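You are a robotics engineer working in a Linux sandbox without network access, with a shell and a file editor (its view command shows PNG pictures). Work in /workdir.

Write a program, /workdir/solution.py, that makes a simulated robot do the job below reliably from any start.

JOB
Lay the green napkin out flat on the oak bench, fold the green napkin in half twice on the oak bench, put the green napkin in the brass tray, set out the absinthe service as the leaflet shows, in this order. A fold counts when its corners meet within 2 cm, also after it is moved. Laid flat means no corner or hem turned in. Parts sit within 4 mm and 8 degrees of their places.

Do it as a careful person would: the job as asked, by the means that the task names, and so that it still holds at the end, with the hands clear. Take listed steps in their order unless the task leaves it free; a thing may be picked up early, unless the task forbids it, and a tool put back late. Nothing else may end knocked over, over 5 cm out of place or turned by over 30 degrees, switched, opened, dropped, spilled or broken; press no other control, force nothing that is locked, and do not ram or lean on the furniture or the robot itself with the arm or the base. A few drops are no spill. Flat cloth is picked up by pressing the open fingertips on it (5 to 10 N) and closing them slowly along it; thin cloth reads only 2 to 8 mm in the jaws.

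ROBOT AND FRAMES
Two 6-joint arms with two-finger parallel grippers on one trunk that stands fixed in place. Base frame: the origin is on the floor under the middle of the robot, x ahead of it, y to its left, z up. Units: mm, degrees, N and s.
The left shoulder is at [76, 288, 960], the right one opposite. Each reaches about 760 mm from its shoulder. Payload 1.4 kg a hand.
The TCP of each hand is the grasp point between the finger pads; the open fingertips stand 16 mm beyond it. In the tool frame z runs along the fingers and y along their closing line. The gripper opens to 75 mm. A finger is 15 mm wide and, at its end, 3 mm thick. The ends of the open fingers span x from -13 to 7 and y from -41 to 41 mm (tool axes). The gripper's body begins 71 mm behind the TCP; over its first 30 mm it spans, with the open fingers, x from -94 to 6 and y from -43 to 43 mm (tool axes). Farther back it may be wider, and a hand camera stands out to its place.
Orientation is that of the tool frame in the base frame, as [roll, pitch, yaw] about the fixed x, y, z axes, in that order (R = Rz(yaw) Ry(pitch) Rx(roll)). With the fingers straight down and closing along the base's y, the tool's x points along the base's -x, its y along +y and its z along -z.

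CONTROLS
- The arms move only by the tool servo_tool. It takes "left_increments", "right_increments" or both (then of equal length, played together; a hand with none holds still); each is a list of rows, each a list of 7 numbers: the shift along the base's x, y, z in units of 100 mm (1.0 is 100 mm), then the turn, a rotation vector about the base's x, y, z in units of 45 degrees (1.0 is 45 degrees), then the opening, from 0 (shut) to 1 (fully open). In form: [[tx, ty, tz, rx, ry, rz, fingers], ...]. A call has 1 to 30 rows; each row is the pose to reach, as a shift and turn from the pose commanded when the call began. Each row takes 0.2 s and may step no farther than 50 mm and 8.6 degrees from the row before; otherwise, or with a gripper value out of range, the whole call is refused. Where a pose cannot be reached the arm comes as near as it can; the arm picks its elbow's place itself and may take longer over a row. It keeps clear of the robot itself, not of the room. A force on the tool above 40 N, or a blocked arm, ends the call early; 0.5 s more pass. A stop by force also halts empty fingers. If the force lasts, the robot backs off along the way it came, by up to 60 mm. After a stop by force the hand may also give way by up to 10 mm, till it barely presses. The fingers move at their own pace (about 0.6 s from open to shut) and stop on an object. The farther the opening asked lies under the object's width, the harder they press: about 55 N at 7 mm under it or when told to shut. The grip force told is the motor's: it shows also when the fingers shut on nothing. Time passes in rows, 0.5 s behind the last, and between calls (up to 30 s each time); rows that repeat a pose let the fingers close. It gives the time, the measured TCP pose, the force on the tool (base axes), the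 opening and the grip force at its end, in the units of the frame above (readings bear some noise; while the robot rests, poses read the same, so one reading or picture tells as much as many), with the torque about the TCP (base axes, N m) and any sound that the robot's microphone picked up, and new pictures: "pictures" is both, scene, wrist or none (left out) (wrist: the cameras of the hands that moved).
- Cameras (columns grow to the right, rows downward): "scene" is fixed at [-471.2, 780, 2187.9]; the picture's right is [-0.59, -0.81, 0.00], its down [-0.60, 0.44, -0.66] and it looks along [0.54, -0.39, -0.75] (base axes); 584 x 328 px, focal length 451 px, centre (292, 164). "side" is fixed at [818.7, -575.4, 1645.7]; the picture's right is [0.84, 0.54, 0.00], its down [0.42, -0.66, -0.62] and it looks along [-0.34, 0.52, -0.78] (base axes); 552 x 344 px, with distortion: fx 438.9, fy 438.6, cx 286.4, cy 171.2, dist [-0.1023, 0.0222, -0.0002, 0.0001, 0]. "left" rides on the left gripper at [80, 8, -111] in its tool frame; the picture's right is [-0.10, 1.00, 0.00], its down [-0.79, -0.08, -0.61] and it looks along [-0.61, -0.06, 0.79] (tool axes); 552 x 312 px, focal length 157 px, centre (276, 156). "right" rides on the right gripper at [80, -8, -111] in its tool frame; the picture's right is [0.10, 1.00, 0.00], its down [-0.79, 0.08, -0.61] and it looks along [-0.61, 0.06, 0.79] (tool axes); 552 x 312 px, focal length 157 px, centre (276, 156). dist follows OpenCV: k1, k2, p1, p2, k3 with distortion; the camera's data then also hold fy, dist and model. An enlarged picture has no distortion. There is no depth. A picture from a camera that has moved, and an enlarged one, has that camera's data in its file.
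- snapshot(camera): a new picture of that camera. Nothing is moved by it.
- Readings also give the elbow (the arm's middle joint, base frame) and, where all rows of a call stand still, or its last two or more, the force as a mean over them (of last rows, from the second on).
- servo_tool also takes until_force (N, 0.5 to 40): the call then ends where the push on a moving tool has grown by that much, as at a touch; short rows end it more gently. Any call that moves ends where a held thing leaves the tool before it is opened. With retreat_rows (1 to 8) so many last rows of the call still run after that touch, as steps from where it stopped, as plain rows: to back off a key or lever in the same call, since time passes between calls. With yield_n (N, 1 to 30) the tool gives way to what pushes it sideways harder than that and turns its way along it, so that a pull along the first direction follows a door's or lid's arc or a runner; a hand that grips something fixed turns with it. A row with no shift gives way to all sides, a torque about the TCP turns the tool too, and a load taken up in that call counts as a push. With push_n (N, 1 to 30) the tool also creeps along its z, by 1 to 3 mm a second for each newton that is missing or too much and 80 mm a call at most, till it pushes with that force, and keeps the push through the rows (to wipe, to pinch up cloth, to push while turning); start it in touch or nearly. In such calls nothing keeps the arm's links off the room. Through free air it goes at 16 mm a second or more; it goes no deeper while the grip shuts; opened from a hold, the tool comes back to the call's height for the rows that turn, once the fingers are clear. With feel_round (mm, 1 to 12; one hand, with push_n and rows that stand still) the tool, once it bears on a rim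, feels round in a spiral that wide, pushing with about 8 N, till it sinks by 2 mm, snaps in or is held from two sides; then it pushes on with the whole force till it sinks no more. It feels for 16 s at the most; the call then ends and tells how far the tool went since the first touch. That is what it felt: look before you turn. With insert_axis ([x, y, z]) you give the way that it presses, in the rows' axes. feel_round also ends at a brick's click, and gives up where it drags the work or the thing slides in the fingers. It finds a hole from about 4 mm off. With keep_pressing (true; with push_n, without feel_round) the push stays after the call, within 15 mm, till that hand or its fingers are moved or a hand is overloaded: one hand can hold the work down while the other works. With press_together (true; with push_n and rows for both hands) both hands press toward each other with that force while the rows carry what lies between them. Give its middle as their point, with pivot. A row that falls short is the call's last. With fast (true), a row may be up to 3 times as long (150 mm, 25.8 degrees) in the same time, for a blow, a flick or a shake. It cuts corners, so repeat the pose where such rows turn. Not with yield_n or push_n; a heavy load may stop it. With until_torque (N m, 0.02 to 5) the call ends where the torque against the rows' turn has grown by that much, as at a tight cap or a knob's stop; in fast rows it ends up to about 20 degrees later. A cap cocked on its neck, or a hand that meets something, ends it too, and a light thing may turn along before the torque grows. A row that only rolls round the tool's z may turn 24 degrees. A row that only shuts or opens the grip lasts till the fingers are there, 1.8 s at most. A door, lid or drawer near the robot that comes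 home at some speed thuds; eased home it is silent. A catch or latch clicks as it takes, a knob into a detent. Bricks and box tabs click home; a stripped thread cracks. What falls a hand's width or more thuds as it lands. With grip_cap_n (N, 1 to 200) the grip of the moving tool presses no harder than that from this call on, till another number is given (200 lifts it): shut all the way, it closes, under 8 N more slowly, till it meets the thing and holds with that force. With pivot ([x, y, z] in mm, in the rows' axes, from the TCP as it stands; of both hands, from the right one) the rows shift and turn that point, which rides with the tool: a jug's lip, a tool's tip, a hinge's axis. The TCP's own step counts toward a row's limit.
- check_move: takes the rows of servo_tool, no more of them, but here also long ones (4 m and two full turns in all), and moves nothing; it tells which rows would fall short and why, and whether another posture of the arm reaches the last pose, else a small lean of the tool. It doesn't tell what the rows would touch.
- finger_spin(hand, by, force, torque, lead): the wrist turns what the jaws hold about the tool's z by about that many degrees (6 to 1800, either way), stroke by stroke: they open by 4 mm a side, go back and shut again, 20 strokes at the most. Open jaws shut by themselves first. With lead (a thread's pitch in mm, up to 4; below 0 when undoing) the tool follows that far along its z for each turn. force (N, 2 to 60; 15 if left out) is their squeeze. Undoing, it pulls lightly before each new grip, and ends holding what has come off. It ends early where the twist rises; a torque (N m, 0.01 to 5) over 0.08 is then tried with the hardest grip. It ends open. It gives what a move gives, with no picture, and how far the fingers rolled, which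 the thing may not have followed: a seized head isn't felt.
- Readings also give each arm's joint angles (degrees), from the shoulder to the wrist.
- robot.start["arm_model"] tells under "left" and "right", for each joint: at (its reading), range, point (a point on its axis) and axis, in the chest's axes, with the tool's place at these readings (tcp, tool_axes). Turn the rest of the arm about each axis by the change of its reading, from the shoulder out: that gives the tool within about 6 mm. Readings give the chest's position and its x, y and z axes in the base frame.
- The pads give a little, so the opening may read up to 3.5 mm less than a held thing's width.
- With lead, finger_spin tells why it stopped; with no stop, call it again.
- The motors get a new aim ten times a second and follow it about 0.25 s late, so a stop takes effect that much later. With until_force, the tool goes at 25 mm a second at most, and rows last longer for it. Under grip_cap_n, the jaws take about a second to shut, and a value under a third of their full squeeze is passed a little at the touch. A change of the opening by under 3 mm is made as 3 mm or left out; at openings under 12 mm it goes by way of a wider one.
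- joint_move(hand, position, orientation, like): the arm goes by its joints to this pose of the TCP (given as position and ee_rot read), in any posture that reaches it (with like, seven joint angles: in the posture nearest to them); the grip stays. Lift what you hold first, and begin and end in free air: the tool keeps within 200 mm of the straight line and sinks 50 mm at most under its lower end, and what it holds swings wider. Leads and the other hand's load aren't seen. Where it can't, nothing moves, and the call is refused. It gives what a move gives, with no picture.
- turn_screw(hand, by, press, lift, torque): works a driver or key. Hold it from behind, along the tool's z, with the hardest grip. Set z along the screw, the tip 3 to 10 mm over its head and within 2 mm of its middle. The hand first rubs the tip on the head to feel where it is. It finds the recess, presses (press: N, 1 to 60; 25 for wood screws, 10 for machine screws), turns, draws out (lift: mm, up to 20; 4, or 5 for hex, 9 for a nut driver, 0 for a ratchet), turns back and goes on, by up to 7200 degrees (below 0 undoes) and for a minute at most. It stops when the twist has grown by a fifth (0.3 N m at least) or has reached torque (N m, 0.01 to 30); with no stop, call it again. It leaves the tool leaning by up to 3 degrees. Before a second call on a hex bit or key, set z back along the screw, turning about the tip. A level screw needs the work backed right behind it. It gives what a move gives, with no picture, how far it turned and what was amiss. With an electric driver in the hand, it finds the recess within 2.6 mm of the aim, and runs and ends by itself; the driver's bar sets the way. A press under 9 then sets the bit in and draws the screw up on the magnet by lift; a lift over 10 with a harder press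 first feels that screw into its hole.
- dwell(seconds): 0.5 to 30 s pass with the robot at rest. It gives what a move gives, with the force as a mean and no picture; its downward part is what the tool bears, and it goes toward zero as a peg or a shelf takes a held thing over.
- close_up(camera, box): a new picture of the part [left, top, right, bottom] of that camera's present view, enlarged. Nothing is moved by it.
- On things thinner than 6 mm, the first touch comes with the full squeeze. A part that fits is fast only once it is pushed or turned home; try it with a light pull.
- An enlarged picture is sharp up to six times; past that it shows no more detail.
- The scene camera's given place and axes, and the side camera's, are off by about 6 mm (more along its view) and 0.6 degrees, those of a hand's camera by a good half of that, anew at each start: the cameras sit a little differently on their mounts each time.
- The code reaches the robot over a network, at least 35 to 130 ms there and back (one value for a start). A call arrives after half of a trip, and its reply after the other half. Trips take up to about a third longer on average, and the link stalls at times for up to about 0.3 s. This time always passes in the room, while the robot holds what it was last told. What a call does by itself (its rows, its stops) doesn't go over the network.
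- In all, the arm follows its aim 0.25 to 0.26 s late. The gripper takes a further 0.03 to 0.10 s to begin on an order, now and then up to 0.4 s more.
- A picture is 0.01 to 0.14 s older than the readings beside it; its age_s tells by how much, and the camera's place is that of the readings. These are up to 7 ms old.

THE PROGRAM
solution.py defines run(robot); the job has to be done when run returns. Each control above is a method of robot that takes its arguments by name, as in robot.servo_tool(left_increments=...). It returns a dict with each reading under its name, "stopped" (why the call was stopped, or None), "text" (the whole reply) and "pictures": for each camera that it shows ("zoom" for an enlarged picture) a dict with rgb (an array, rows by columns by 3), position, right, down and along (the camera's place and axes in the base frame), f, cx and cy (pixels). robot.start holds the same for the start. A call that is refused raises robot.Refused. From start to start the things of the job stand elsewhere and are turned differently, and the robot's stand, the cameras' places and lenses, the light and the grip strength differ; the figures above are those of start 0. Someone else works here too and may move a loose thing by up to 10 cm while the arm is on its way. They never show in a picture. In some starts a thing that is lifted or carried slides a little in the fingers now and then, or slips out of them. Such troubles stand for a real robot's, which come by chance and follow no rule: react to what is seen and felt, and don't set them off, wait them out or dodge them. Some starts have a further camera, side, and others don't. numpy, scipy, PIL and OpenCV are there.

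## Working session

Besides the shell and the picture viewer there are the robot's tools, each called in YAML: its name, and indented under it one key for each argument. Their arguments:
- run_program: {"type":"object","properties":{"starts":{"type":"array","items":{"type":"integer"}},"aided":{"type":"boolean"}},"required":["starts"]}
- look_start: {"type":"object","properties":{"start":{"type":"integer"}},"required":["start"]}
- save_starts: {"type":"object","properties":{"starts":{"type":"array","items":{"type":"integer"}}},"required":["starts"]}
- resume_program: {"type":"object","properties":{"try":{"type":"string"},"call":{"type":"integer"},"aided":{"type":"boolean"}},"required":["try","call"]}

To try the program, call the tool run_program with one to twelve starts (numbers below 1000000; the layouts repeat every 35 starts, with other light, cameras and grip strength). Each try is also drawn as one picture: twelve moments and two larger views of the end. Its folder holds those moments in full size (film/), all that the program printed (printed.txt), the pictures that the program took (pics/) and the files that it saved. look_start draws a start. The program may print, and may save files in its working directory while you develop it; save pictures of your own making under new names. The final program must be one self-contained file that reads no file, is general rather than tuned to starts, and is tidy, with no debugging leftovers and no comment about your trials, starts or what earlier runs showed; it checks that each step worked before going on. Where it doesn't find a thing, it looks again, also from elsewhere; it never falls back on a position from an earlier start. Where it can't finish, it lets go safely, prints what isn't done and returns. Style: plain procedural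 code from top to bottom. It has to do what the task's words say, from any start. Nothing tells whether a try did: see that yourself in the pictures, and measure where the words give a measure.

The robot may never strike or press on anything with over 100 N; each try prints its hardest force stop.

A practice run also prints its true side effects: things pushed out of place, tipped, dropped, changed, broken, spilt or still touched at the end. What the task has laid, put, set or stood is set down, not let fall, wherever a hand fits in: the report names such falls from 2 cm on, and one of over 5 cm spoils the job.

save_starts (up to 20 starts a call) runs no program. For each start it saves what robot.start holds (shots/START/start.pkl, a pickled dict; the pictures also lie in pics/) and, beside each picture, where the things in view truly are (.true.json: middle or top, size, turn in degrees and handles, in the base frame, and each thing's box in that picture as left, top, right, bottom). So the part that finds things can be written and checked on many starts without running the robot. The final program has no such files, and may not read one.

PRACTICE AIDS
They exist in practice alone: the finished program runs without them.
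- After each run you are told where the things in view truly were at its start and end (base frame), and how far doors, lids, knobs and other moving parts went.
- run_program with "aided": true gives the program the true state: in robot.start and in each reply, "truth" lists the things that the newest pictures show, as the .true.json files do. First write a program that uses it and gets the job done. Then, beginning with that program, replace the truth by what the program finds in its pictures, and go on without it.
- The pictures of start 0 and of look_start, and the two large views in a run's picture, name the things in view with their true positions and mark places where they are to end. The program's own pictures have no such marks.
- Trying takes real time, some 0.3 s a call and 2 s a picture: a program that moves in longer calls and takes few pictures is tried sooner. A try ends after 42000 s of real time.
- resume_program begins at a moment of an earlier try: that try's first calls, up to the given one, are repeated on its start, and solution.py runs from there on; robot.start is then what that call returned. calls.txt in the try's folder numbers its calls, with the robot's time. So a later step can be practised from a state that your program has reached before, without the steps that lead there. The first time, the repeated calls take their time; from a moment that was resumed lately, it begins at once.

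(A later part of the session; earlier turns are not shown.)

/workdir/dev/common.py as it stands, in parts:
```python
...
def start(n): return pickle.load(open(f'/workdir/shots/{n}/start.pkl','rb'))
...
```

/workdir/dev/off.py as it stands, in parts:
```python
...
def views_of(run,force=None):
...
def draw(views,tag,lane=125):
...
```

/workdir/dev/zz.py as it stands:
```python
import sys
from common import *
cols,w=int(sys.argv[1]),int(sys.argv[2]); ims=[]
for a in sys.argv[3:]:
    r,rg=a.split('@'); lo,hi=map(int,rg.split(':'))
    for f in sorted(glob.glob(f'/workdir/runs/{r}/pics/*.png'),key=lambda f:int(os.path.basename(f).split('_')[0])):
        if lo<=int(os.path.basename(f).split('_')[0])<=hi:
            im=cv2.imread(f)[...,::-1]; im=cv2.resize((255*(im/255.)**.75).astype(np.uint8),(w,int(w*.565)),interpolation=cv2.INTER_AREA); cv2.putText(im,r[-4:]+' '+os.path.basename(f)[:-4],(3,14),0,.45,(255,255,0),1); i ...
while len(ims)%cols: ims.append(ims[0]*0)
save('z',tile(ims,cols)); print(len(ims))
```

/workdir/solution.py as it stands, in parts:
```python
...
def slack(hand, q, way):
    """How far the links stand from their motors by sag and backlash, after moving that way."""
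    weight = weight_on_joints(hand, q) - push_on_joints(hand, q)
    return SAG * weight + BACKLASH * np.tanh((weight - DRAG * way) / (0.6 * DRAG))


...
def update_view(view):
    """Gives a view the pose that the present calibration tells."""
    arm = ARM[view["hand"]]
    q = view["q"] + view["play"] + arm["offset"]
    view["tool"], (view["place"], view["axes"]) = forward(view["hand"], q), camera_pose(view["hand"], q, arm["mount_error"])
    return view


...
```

View /workdir/view/z.png

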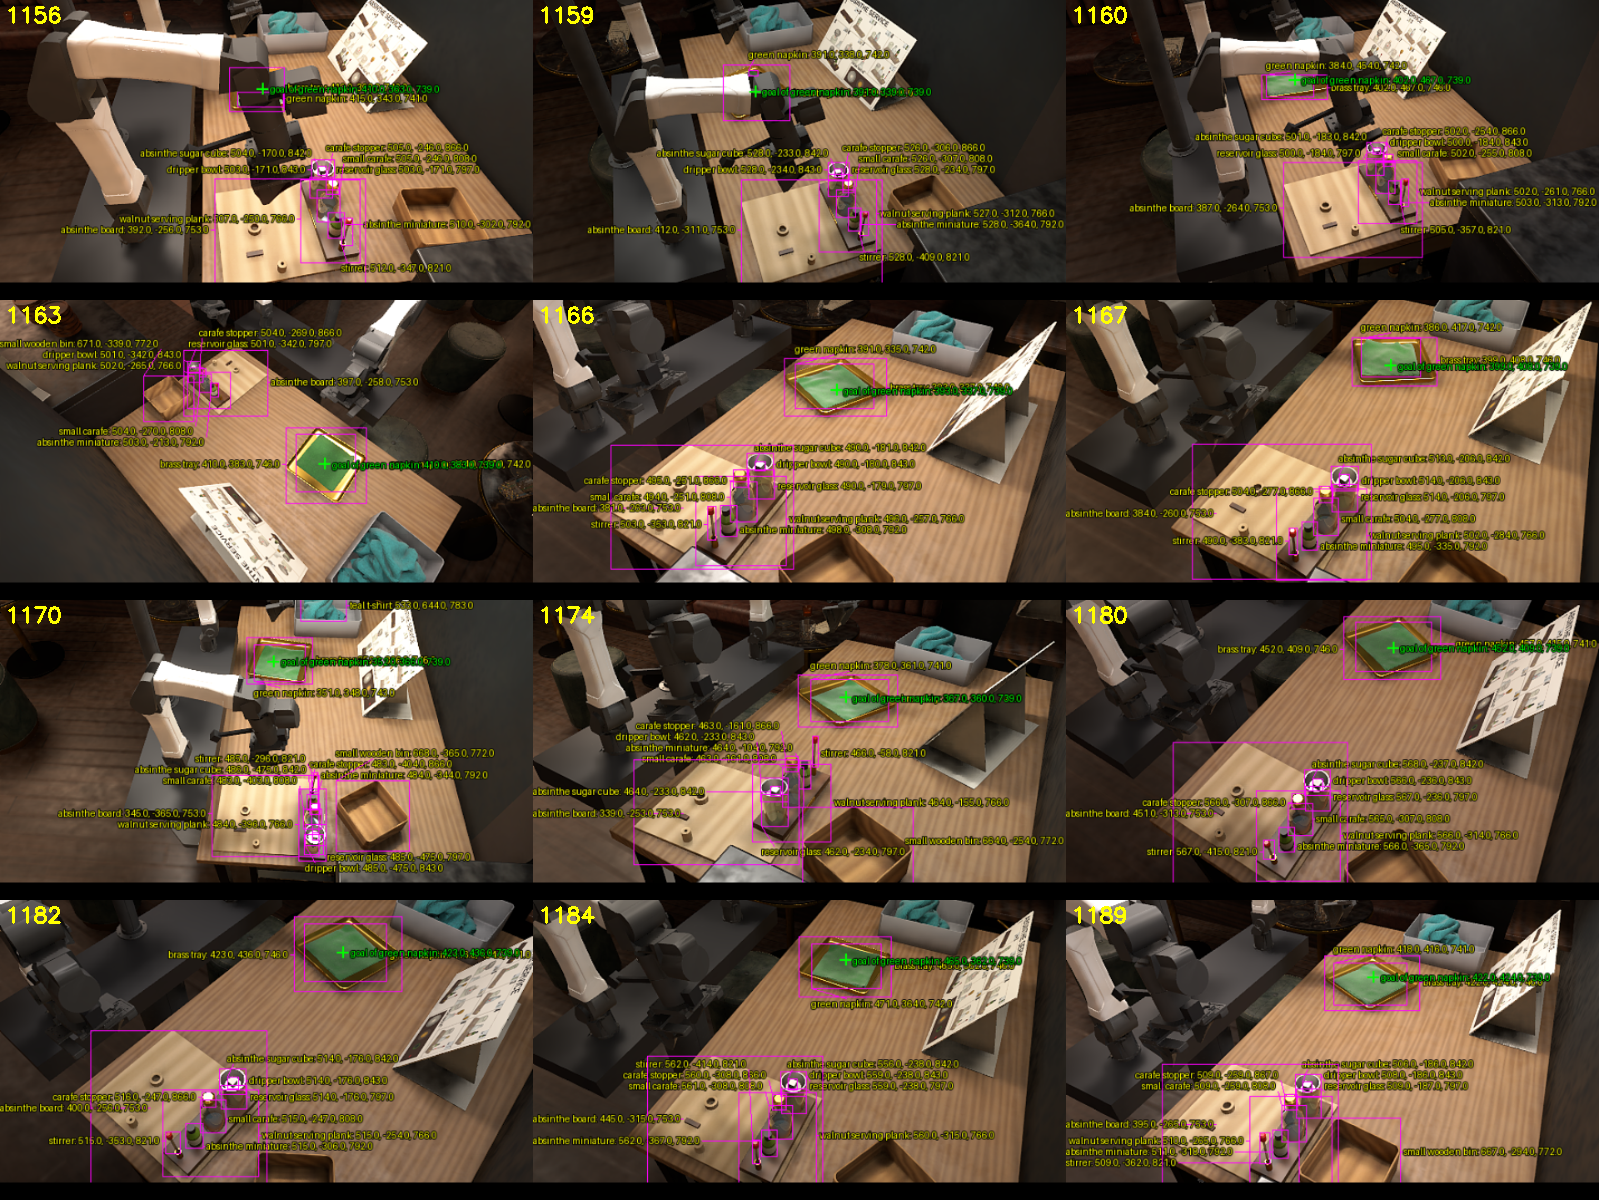

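```bash
cd /workdir/dev; (export OMP_NUM_THREADS=1 OPENBLAS_NUM_THREADS=1; NP=420 timeout 400 python3 off.py 146_start{1156,1159,1160,1163,1166,1167} > /tmp/o1.txt 2>&1 & NP=420 timeout 400 python3 off.py 146_start{1170,1174,1180,1182,1184,1189} > /tmp/o2.txt 2>&1; wait); cat /tmp/o1.txt /tmp/o2.txt | grep -v agree | sed 's/lacks//; s/sharp//; s/miss//'
```

```text
146_start1156
#146 0.12 
#244 0.80  [63,49]  [1,1,1,0]  [0,0,0,0] short 7 sides 67 dent 10 
#273 0.92  [7,49]  [1,1,1,1]  [0,0,0,0] short 57 sides 17 dent 50 
#301 0.91  [29,10]  [1,1,1,1]  [0,0,0,0] short 2 sides 24 dent 8 
#331 0.97  [2,15]  [1,1,1,1]  [0,0,0,0] short 2 sides 17 dent 4 
#358 0.94  [16,12]  [1,1,1,1]  [0,0,0,0] short 2 sides 25 dent 6 
#387 0.96  [4,13]  [1,1,1,1]  [0,0,0,0] short 2 sides 17 dent 5 
#414 0.94  [13,13]  [1,1,1,1]  [0,0,0,0] short 2 sides 20 dent 5 
#458 0.86  [51,5]  [1,1,1,1]  [0,0,0,0] short 55 sides 5 dent 48 
#487 0.97  [8,1]  [1,1,1,1]  [0,0,0,0] short 2 sides 7 dent 6 FLAT
#654 0.14 
146_start1159
#160 0.13 
#258 0.83  [35,48]  [1,1,0,1]  [0,0,19,0] short 1 sides 75 dent 22 
#383 0.94  [7,28]  [1,1,1,1]  [0,0,0,0] short 2 sides 26 dent 6 
#415 0.95  [19,9]  [1,1,0,1]  [0,0,30,0] short 35 sides 9 dent 5 
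#469 0.94  [12,22]  [1,1,0,1]  [0,0,38,0] short 38 sides 10 dent 6 
#509 0.96  [17,8]  [1,1,0,1]  [0,0,33,0] short 38 sides 7 dent 4 
#581 0.89  [34,27]  [1,1,1,1]  [0,0,0,0] short 2 sides 43 dent 4 
#612 0.96  [15,14]  [1,1,0,1]  [0,0,29,0] short 35 sides 10 dent 3 
#653 0.97  [16,5]  [1,1,0,1]  [0,0,25,0] short 34 sides 4 dent 4 
#707 0.84  [50,33]  [1,1,1,1]  [0,0,0,0] short 36 sides 36 dent 27 
#738 0.96  [19,11]  [1,1,0,1]  [0,0,25,0] short 34 sides 12 dent 5 
#778 0.97  [18,6]  [1,1,0,1]  [0,0,23,0] short 33 sides 4 dent 6 
#907 0.13 
146_start1160
#209 0.93  [25,17]  [1,1,1,1]  [0,0,0,0] short 2 sides 31 dent 5 
#239 0.96  [6,20]  [1,1,1,1]  [0,0,0,0] short 2 sides 19 dent 2 
#273 0.97  [8,10]  [1,1,1,1]  [0,0,0,0] short 2 sides 11 dent 1 FLAT
#307 0.97  [9,9]  [1,1,1,1]  [0,0,0,0] short 2 sides 11 dent 2 FLAT
#455 0.25 
146_start1163
#174 0.13 
#255 0.86  [58,23]  [1,1,1,1]  [0,0,0,0] short 42 sides 26 dent 31 
#284 0.97  [2,17]  [1,1,1,1]  [0,0,0,0] short 2 sides 11 dent 1 FLAT
#313 0.98  [4,7]  [1,1,1,1]  [0,0,0,0] short 2 sides 10 dent 4 FLAT
#442 0.15 
146_start1166
#211 0.13 
#292 0.73  [74,87]  [1,1,1,1]  [0,0,0,0] short 41 sides 58 dent 28 
#322 0.84  [63,11]  [1,1,1,1]  [0,0,0,0] short 68 sides 11 dent 52 
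#351 0.97  [8,7]  [1,1,1,1]  [0,0,0,0] short 2 sides 10 dent 5 FLAT
#410 0.96  [17,6]  [1,1,1,1]  [0,0,0,0] short 2 sides 16 dent 7 
#437 0.98  [9,9]  [1,1,1,1]  [0,0,0,0] short 2 sides 11 dent 2 FLAT
#498 0.94  [20,14]  [1,1,1,1]  [0,0,0,0] short 2 sides 22 dent 5 
#525 0.98  [4,9]  [1,1,0,1]  [0,0,16,0] short 2 sides 16 dent 3 
#588 0.94  [17,17]  [1,1,1,1]  [0,0,0,0] short 2 sides 26 dent 5 
#620 0.94  [23,24]  [1,1,1,1]  [0,0,0,0] short 2 sides 36 dent 3 
#658 0.92  [28,5]  [1,1,1,1]  [0,0,0,0] short 2 sides 17 dent 9 
#691 0.95  [30,20]  [1,1,0,1]  [0,0,0,0] short 2 sides 31 dent 7 
#723 0.93  [20,6]  [1,1,1,1]  [0,0,0,0] short 1 sides 17 dent 8 
#755 0.94  [21,24]  [1,1,1,1]  [0,0,0,0] short 2 sides 33 dent 3 
#825 0.93  [20,19]  [1,1,1,1]  [0,0,0,0] short 2 sides 36 dent 9 
#859 0.95  [2,22]  [1,1,0,1]  [0,0,23,0] short 23 sides 11 dent 4 
#890 0.95  [14,9]  [1,1,1,1]  [0,0,0,0] short 2 sides 13 dent 10 FLAT
#922 0.95  [18,19]  [1,1,1,1]  [0,0,0,0] short 2 sides 28 dent 4 
#960 0.90  [32,8]  [1,1,1,1]  [0,0,0,0] short 2 sides 23 dent 12 
#1009 0.90  [32,3]  [1,1,1,1]  [0,0,0,0] short 2 sides 20 dent 9 
#1038 0.97  [3,5]  [1,1,1,1]  [0,0,0,0] short 2 sides 4 dent 5 FLAT
#1216 0.22 
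146_start1167
#156 0.14 
#326 0.98  [2,2]  [1,1,1,1]  [0,0,0,0] short 1 sides 2 dent 5 FLAT
#521 0.25 
146_start1170
#334 0.12 
#421 0.65  [118,113]  [1,1,1,0]  [0,0,0,35] short 65 sides 88 dent 59 
#550 0.35 
#655 0.81  [68,48]  [1,0,1,1]  [0,22,0,0] short 63 sides 39 dent 57 
#690 0.76  [44,75]  [1,0,1,1]  [0,20,0,0] short 60 sides 36 dent 47 
#723 0.97  [10,5]  [1,0,1,1]  [0,24,0,0] short 2 sides 32 dent 7 
#778 0.94  [22,4]  [1,0,1,1]  [0,18,0,0] short 2 sides 36 dent 6 
#813 0.95  [10,11]  [1,0,1,1]  [0,15,0,0] short 2 sides 26 dent 5 
#867 0.95  [20,3]  [1,1,1,1]  [0,0,0,0] short 2 sides 17 dent 5 
#907 0.96  [9,6]  [1,1,1,1]  [0,0,0,0] short 2 sides 9 dent 6 FLAT
#944 0.96  [9,7]  [1,1,1,1]  [0,0,0,0] short 2 sides 8 dent 5 FLAT
#1075 0.25 
146_start1174
#159 0.13 
#239 0.78  [81,59]  [1,1,1,1]  [0,0,0,0] short 2 sides 81 dent 2 
#267 0.96  [-5,20]  [1,1,1,1]  [0,0,0,0] short 2 sides 8 dent 6 FLAT
#301 0.97  [11,2]  [1,1,1,1]  [0,0,0,0] short 2 sides 8 dent 7 FLAT
#461 0.24 
146_start1180
#189 0.14 
#299 0.97  [3,18]  [1,1,1,1]  [0,0,0,0] short 2 sides 18 dent 3 
#333 0.99  [4,7]  [1,1,1,1]  [0,0,0,0] short 2 sides 5 dent 2 FLAT
#469 0.24 
146_start1182
#267 0.79  [58,61]  [1,1,1,0]  [0,0,0,0] short 7 sides 73 dent 22 
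#297 0.97  [1,16]  [1,1,1,1]  [0,0,0,0] short 2 sides 17 dent 4 
#332 0.97  [5,8]  [1,1,1,1]  [0,0,0,0] short 2 sides 6 dent 3 FLAT
#467 0.20 
146_start1184
#151 0.13 
#244 0.80  [74,46]  [1,1,0,1]  [0,0,17,0] short 49 sides 43 dent 41 
#276 0.86  [62,9]  [1,1,0,1]  [0,0,13,0] short 60 sides 19 dent 43 
#305 0.98  [6,2]  [1,1,0,1]  [0,0,0,0] short 12 sides 8 dent 6 
#356 0.83  [99,42]  [1,1,0,1]  [0,0,0,0] short 86 sides 18 dent 58 
#384 0.82  [64,50]  [1,1,1,1]  [0,0,0,0] short 71 sides 24 dent 50 
#414 0.83  [57,52]  [1,1,1,1]  [0,0,0,0] short 63 sides 22 dent 44 
#449 0.87  [103,7]  [1,1,0,1]  [0,0,0,0] short 92 sides 6 dent 62 
#502 0.78  [151,36]  [1,1,0,1]  [0,0,0,0] short 137 sides 25 dent 98 
#534 0.80  [161,4]  [1,1,0,1]  [0,0,0,0] short 147 sides 7 dent 100 
#562 0.85  [92,32]  [1,1,0,1]  [0,0,0,0] short 87 sides 26 dent 68 
#590 0.83  [59,45]  [1,1,1,1]  [0,0,0,0] short 70 sides 18 dent 55 
#642 0.75  [73,61]  [1,1,1,1]  [0,0,0,0] short 2 sides 100 dent 12 
#671 0.96  [9,19]  [1,1,1,1]  [0,0,0,0] short 2 sides 30 dent 4 
#700 0.97  [9,7]  [1,1,0,1]  [0,0,9,0] short 2 sides 21 dent 3 
#743 0.97  [9,9]  [1,1,1,1]  [0,0,0,0] short 2 sides 23 dent 6 
#775 0.97  [6,9]  [1,1,1,1]  [0,0,0,0] short 1 sides 16 dent 4 
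#808 0.97  [9,6]  [1,1,1,1]  [0,0,0,0] short 2 sides 14 dent 3 
#840 0.97  [4,7]  [1,1,1,1]  [0,0,0,0] short 2 sides 14 dent 3 
#874 0.97  [3,8]  [1,1,1,1]  [0,0,0,0] short 2 sides 13 dent 4 FLAT
#1006 0.20 
146_start1189
#160 0.15 
#241 0.75  [93,53]  [0,1,1,1]  [19,0,0,0] short 56 sides 62 dent 42 
#268 0.89  [67,16]  [0,1,1,1]  [27,0,0,0] short 51 sides 12 dent 28 
#297 0.90  [11,42]  [0,1,1,1]  [33,0,0,0] short 33 sides 22 dent 9 
#326 0.90  [31,10]  [0,1,1,1]  [15,0,0,0] short 2 sides 28 dent 21 
#356 0.96  [2,20]  [1,1,1,1]  [0,0,0,0] short 2 sides 11 dent 7 FLAT
#383 0.94  [21,12]  [1,1,1,1]  [0,0,0,0] short 2 sides 16 dent 8 
#427 0.96  [-4,23]  [1,1,1,1]  [0,0,0,0] short 2 sides 8 dent 5 FLAT
#456 0.96  [11,8]  [1,1,1,1]  [0,0,0,0] short 2 sides 10 dent 6 FLAT
#482 0.97  [2,9]  [1,1,1,1]  [0,0,0,0] short 2 sides 6 dent 7 FLAT
#630 0.22 
```

```bash
cd /workdir/dev; cat > t_l.py <<'EOF'
import os
os.environ['NP']='420'
from off import *
V=[v for v in views_of('146_start1159') if 778<v['n']<910]; print([(v['n'],v['name'][0],v['hand'][0]) for v in V][:26])
z=[v for v in V if v['name']=='zoom' and v['n']<min(w['n'] for w in V if w['name']!='zoom')][-8:]
for v,h in zip(z,['left']*4+['right']*4):
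    q=[o for o in v['opts'] if o[1]==h][0][2]; v.update(hand=h,q=q+slack(h,q,np.zeros(6))); v.pop('clear',0); update_view(v)
print(draw(z,str(z[-1]['n']))[1])
EOF
python3 t_l.py; python3 - <<'EOF'
import re
for s in (1156,1159,1160,1163,1166,1167,1170,1174,1180,1182,1184,1189):
    L=[l.split() for l in open(f'/workdir/runs/146_start{s}/calls.txt')]
    t=''.join({'snapshot':'S','close_up':'z'}.get(l[3],'m') for l in L)
    last=t.rfind('SS')
    print(s,len(L),'last crease look',last,'look-rounds at calls',[m.start() for m in re.finditer(r'(m+S(?!S)){6}',t)],'calls after crease',len(L)-last)
EOF
cmp ../solution.py ../runs/146_start1189/solution.py && echo "solution.py is the build that ran"; grep -n -i "start [0-9]\|trial\|debug\|run [0-9]" ../solution.py | head; grep -c "print(" ../solution.py
```

```text
[(781, 'z', 'l'), (783, 'z', 'l'), (786, 'l', 'l'), (787, 'r', 'r'), (791, 'l', 'l'), (792, 'r', 'r'), (801, 'l', 'l'), (802, 'r', 'r'), (815, 'z', 'r'), (820, 'z', 'r'), (825, 'z', 'r'), (829, 'z', 'r'), (838, 'z', 'l'), (840, 'z', 'l'), (843, 'z', 'r'), (845, 'z', 'r'), (848, 'z', 'l'), (851, 'z', 'l'), (872, 'z', 'l'), (875, 'z', 'l'), (877, 'z', 'l'), (879, 'z', 'l'), (884, 'z', 'l'), (886, 'z', 'l'), (894, 'z', 'l'), (896, 'z', 'l')]
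783 0.76 lacks [95, 2] sharp [1, 1, 1, 1] miss [0, 0, 0, 0] short 139 sides 4 dent 124 
1156 864 last crease look 455 look-rounds at calls [36, 750] calls after crease 409
1159 1087 last crease look 740 look-rounds at calls [36] calls after crease 347
1160 640 last crease look 290 look-rounds at calls [36] calls after crease 350
1163 871 last crease look 290 look-rounds at calls [36] calls after crease 581
1166 1372 last crease look 1020 look-rounds at calls [36] calls after crease 352
1167 740 last crease look 307 look-rounds at calls [36] calls after crease 433
1170 1530 last crease look 906 look-rounds at calls [36] calls after crease 624
1174 716 last crease look 280 look-rounds at calls [36] calls after crease 436
1180 751 last crease look 315 look-rounds at calls [36] calls after crease 436
1182 672 last crease look 314 look-rounds at calls [36] calls after crease 358
1184 1223 last crease look 834 look-rounds at calls [36] calls after crease 389
1189 855 last crease look 456 look-rounds at calls [36] calls after crease 399
solution.py is the build that ran
1
```

```bash
cd /workdir/dev; grep -n "^def find_napkin" -A22 src/30_cloth.py; grep -n "^def lies_flat" -A10 src/*.py; python3 zz.py 4 400 146_start1159@760:792
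```

```text
226:def find_napkin(middle, half):
227-    """The outline of the napkin in this square or beyond it. What has not been seen of it from two sides is looked at anew."""
228-    JOB["surveys"] += 1
229-    views = survey(middle, half)
230-    shape = outline(views)
231-    if shape is None:
232-        views = survey(np.array([430, JOB["lane"], BENCH]), 280)
233-        shape = outline(views)
234-    for _ in range(3):
235-        unseen = shape[0][shape[1] == UNSEEN] if shape else []
236-        if len(unseen) < 12:
237-            break
238-        spot = unseen[(cdist(unseen, unseen) < 100).sum(1).argmax()]
239-        hand = "left" if spot[1] > JOB["lane"] - 60 else "right"
240-        log('   unseen', len(unseen), spot.round())  #dev
241-        stand_back(other_hand(hand))
242-        views += inspect(hand, square_round(spot, 130), 2, 25, 330)
243-        shape = outline(views)
244-    if shape is None:
245-        raise Unfinished("the napkin is not to be seen")
246-    return shape
247-
248-
src/30_cloth.py:292:def lies_flat(shape):
src/30_cloth.py-293-    """Tells whether this outline is that of the whole napkin, with no corner or hem turned in."""
src/30_cloth.py-294-    tips = four_corners(shape)
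src/30_cloth.py-295-    short, sides = np.array([shortfall(shape, tip) for tip in tips]), length(tips - np.roll(tips, 1, 0))
src/30_cloth.py-296-    log('   flat?', round(area(shape[0]) / NAPKIN ** 2, 3), tips[:, :2].round().tolist(), short.round(), sides.round(), [round(c['fault']) for c in dents(shape, tips)])  #dev
src/30_cloth.py-297-    return (area(shape[0]) > 0.94 * NAPKIN ** 2 and short.max() < 11 and abs(sides - NAPKIN).max() < 14
src/30_cloth.py-298-            and max(dent["fault"] for dent in dents(shape, tips)) < 11 and not any(end["missing"] for end in napkin_ends(shape)))
src/30_cloth.py-299-
src/30_cloth.py-300-
src/30_cloth.py-301-def put_down():
src/30_cloth.py-302-    """Lays what the hands hold of the napkin down along the lane and lets go of it."""
16
```

View /workdir/view/z.png

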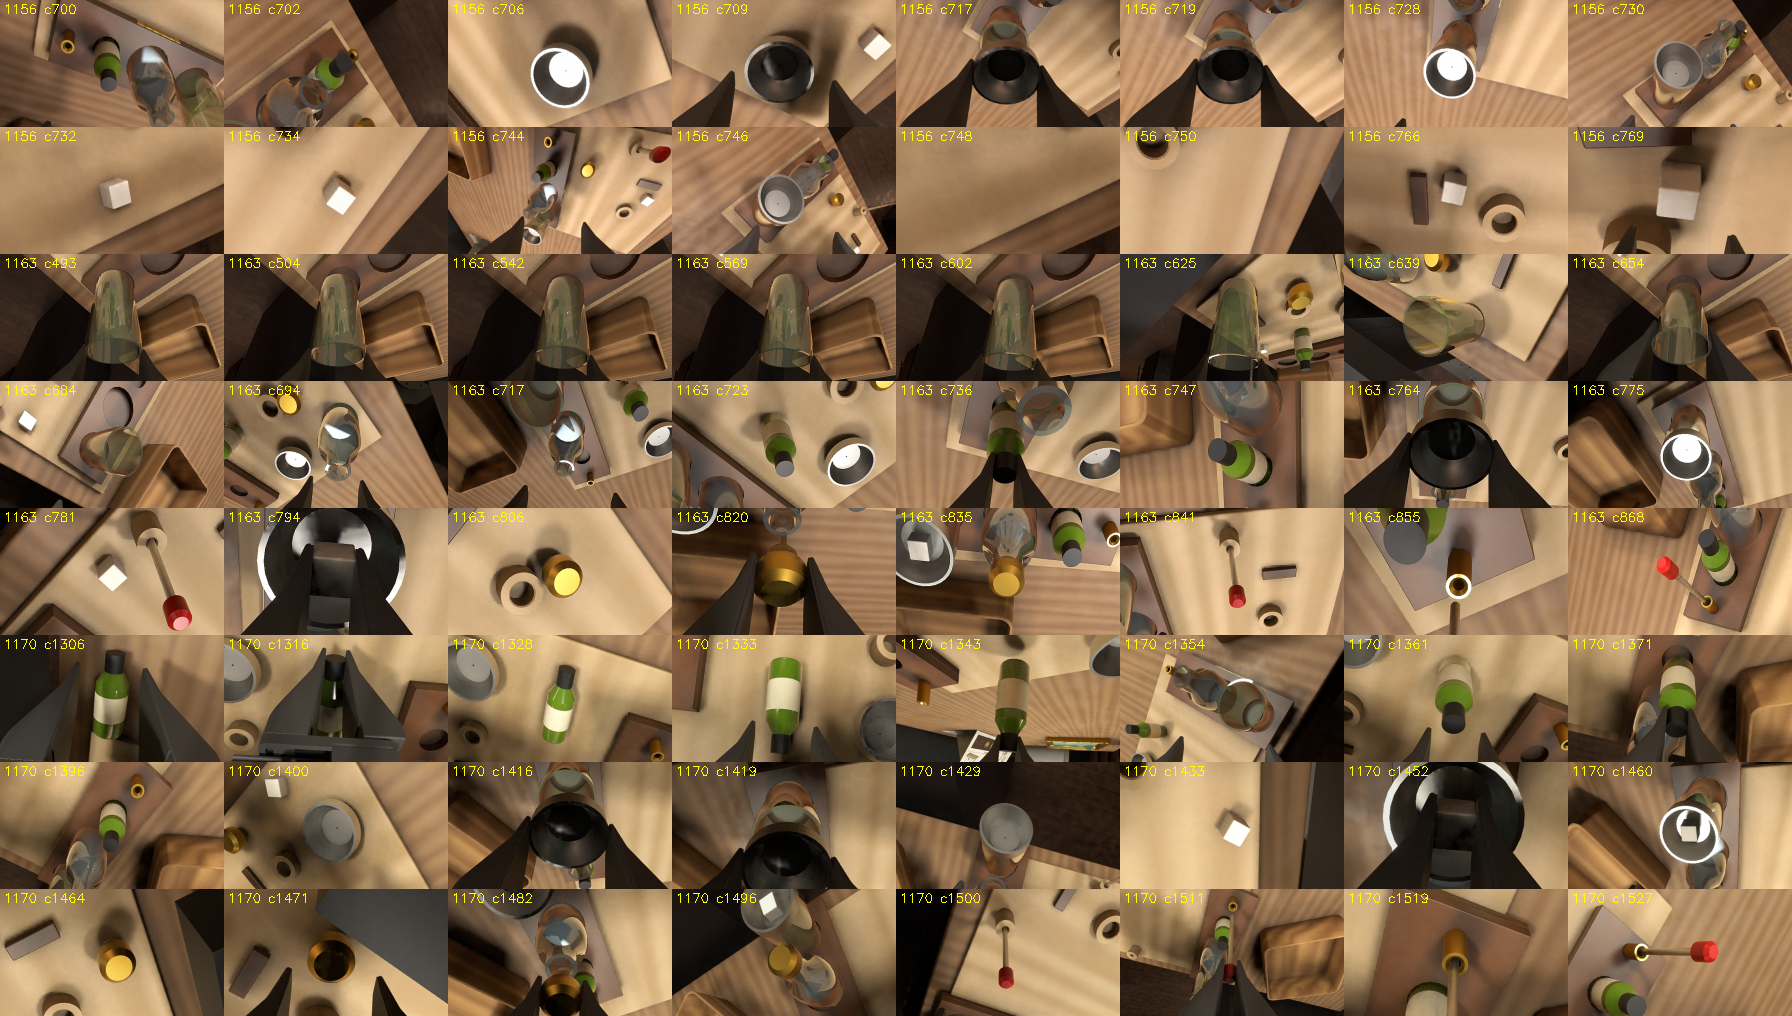

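```bash
cd /workdir/dev; python3 - <<'EOF'
import glob,os,cv2,numpy as np
def pics(s):
    L=[l.split() for l in open(f'/workdir/runs/146_start{s}/calls.txt')]
    calls=[int(l[0]) for l in L if l[3]=='close_up']
    fs=sorted(glob.glob(f'/workdir/runs/146_start{s}/pics/*_zoom.png'),key=lambda f:int(os.path.basename(f).split('_')[0]))
    return list(zip(calls,fs))
ims=[]
for s,lo,hi,n in ((1156,700,775,16),(1163,480,871,24),(1170,1090,1530,24)):
    P=[p for p in pics(s) if lo<=p[0]<=hi]
    for k in np.linspace(0,len(P)-1,n).round().astype(int):
        im=cv2.resize(cv2.imread(P[k][1]),(224,127),interpolation=cv2.INTER_AREA); cv2.putText(im,f'{s} c{P[k][0]}',(3,13),0,.42,(0,255,255),1); ims.append(im)
cv2.imwrite('/workdir/view/z.png',np.vstack([np.hstack(ims[k:k+8]) for k in range(0,len(ims),8)]))
EOF
cmp ../solution.py final_146.py && echo final in place
```

```text
final in place
```

View /workdir/view/z.png

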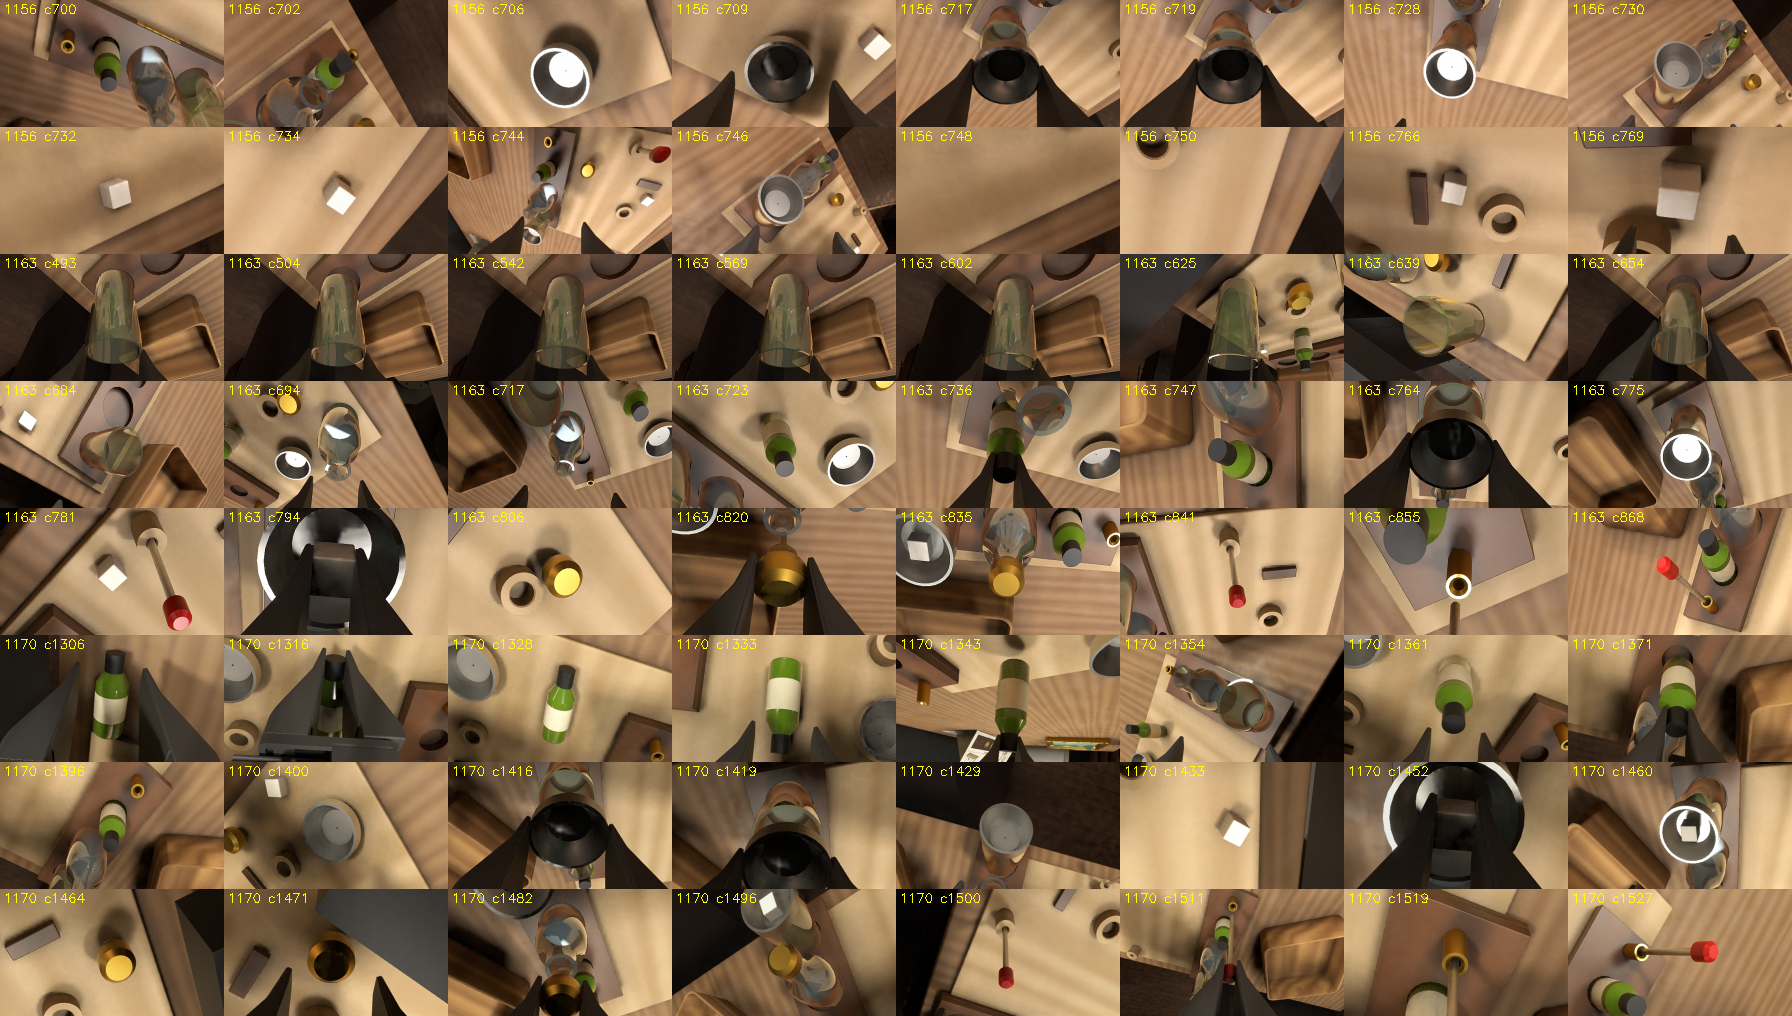

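```bash
cd /workdir && cmp solution.py dev/final_146.py && echo "identical to batch-146 build"; python3 -m py_compile solution.py && echo compiles; wc -l solution.py; grep -nE "open\(|pickle|imwrite|\.save\(|truth|np\.load" solution.py | head; ls -t /workdir | head -20
```

```text
identical to batch-146 build
compiles
2807 solution.py
__pycache__
dev
runs
solution.py
shots
view
pics
start0
```

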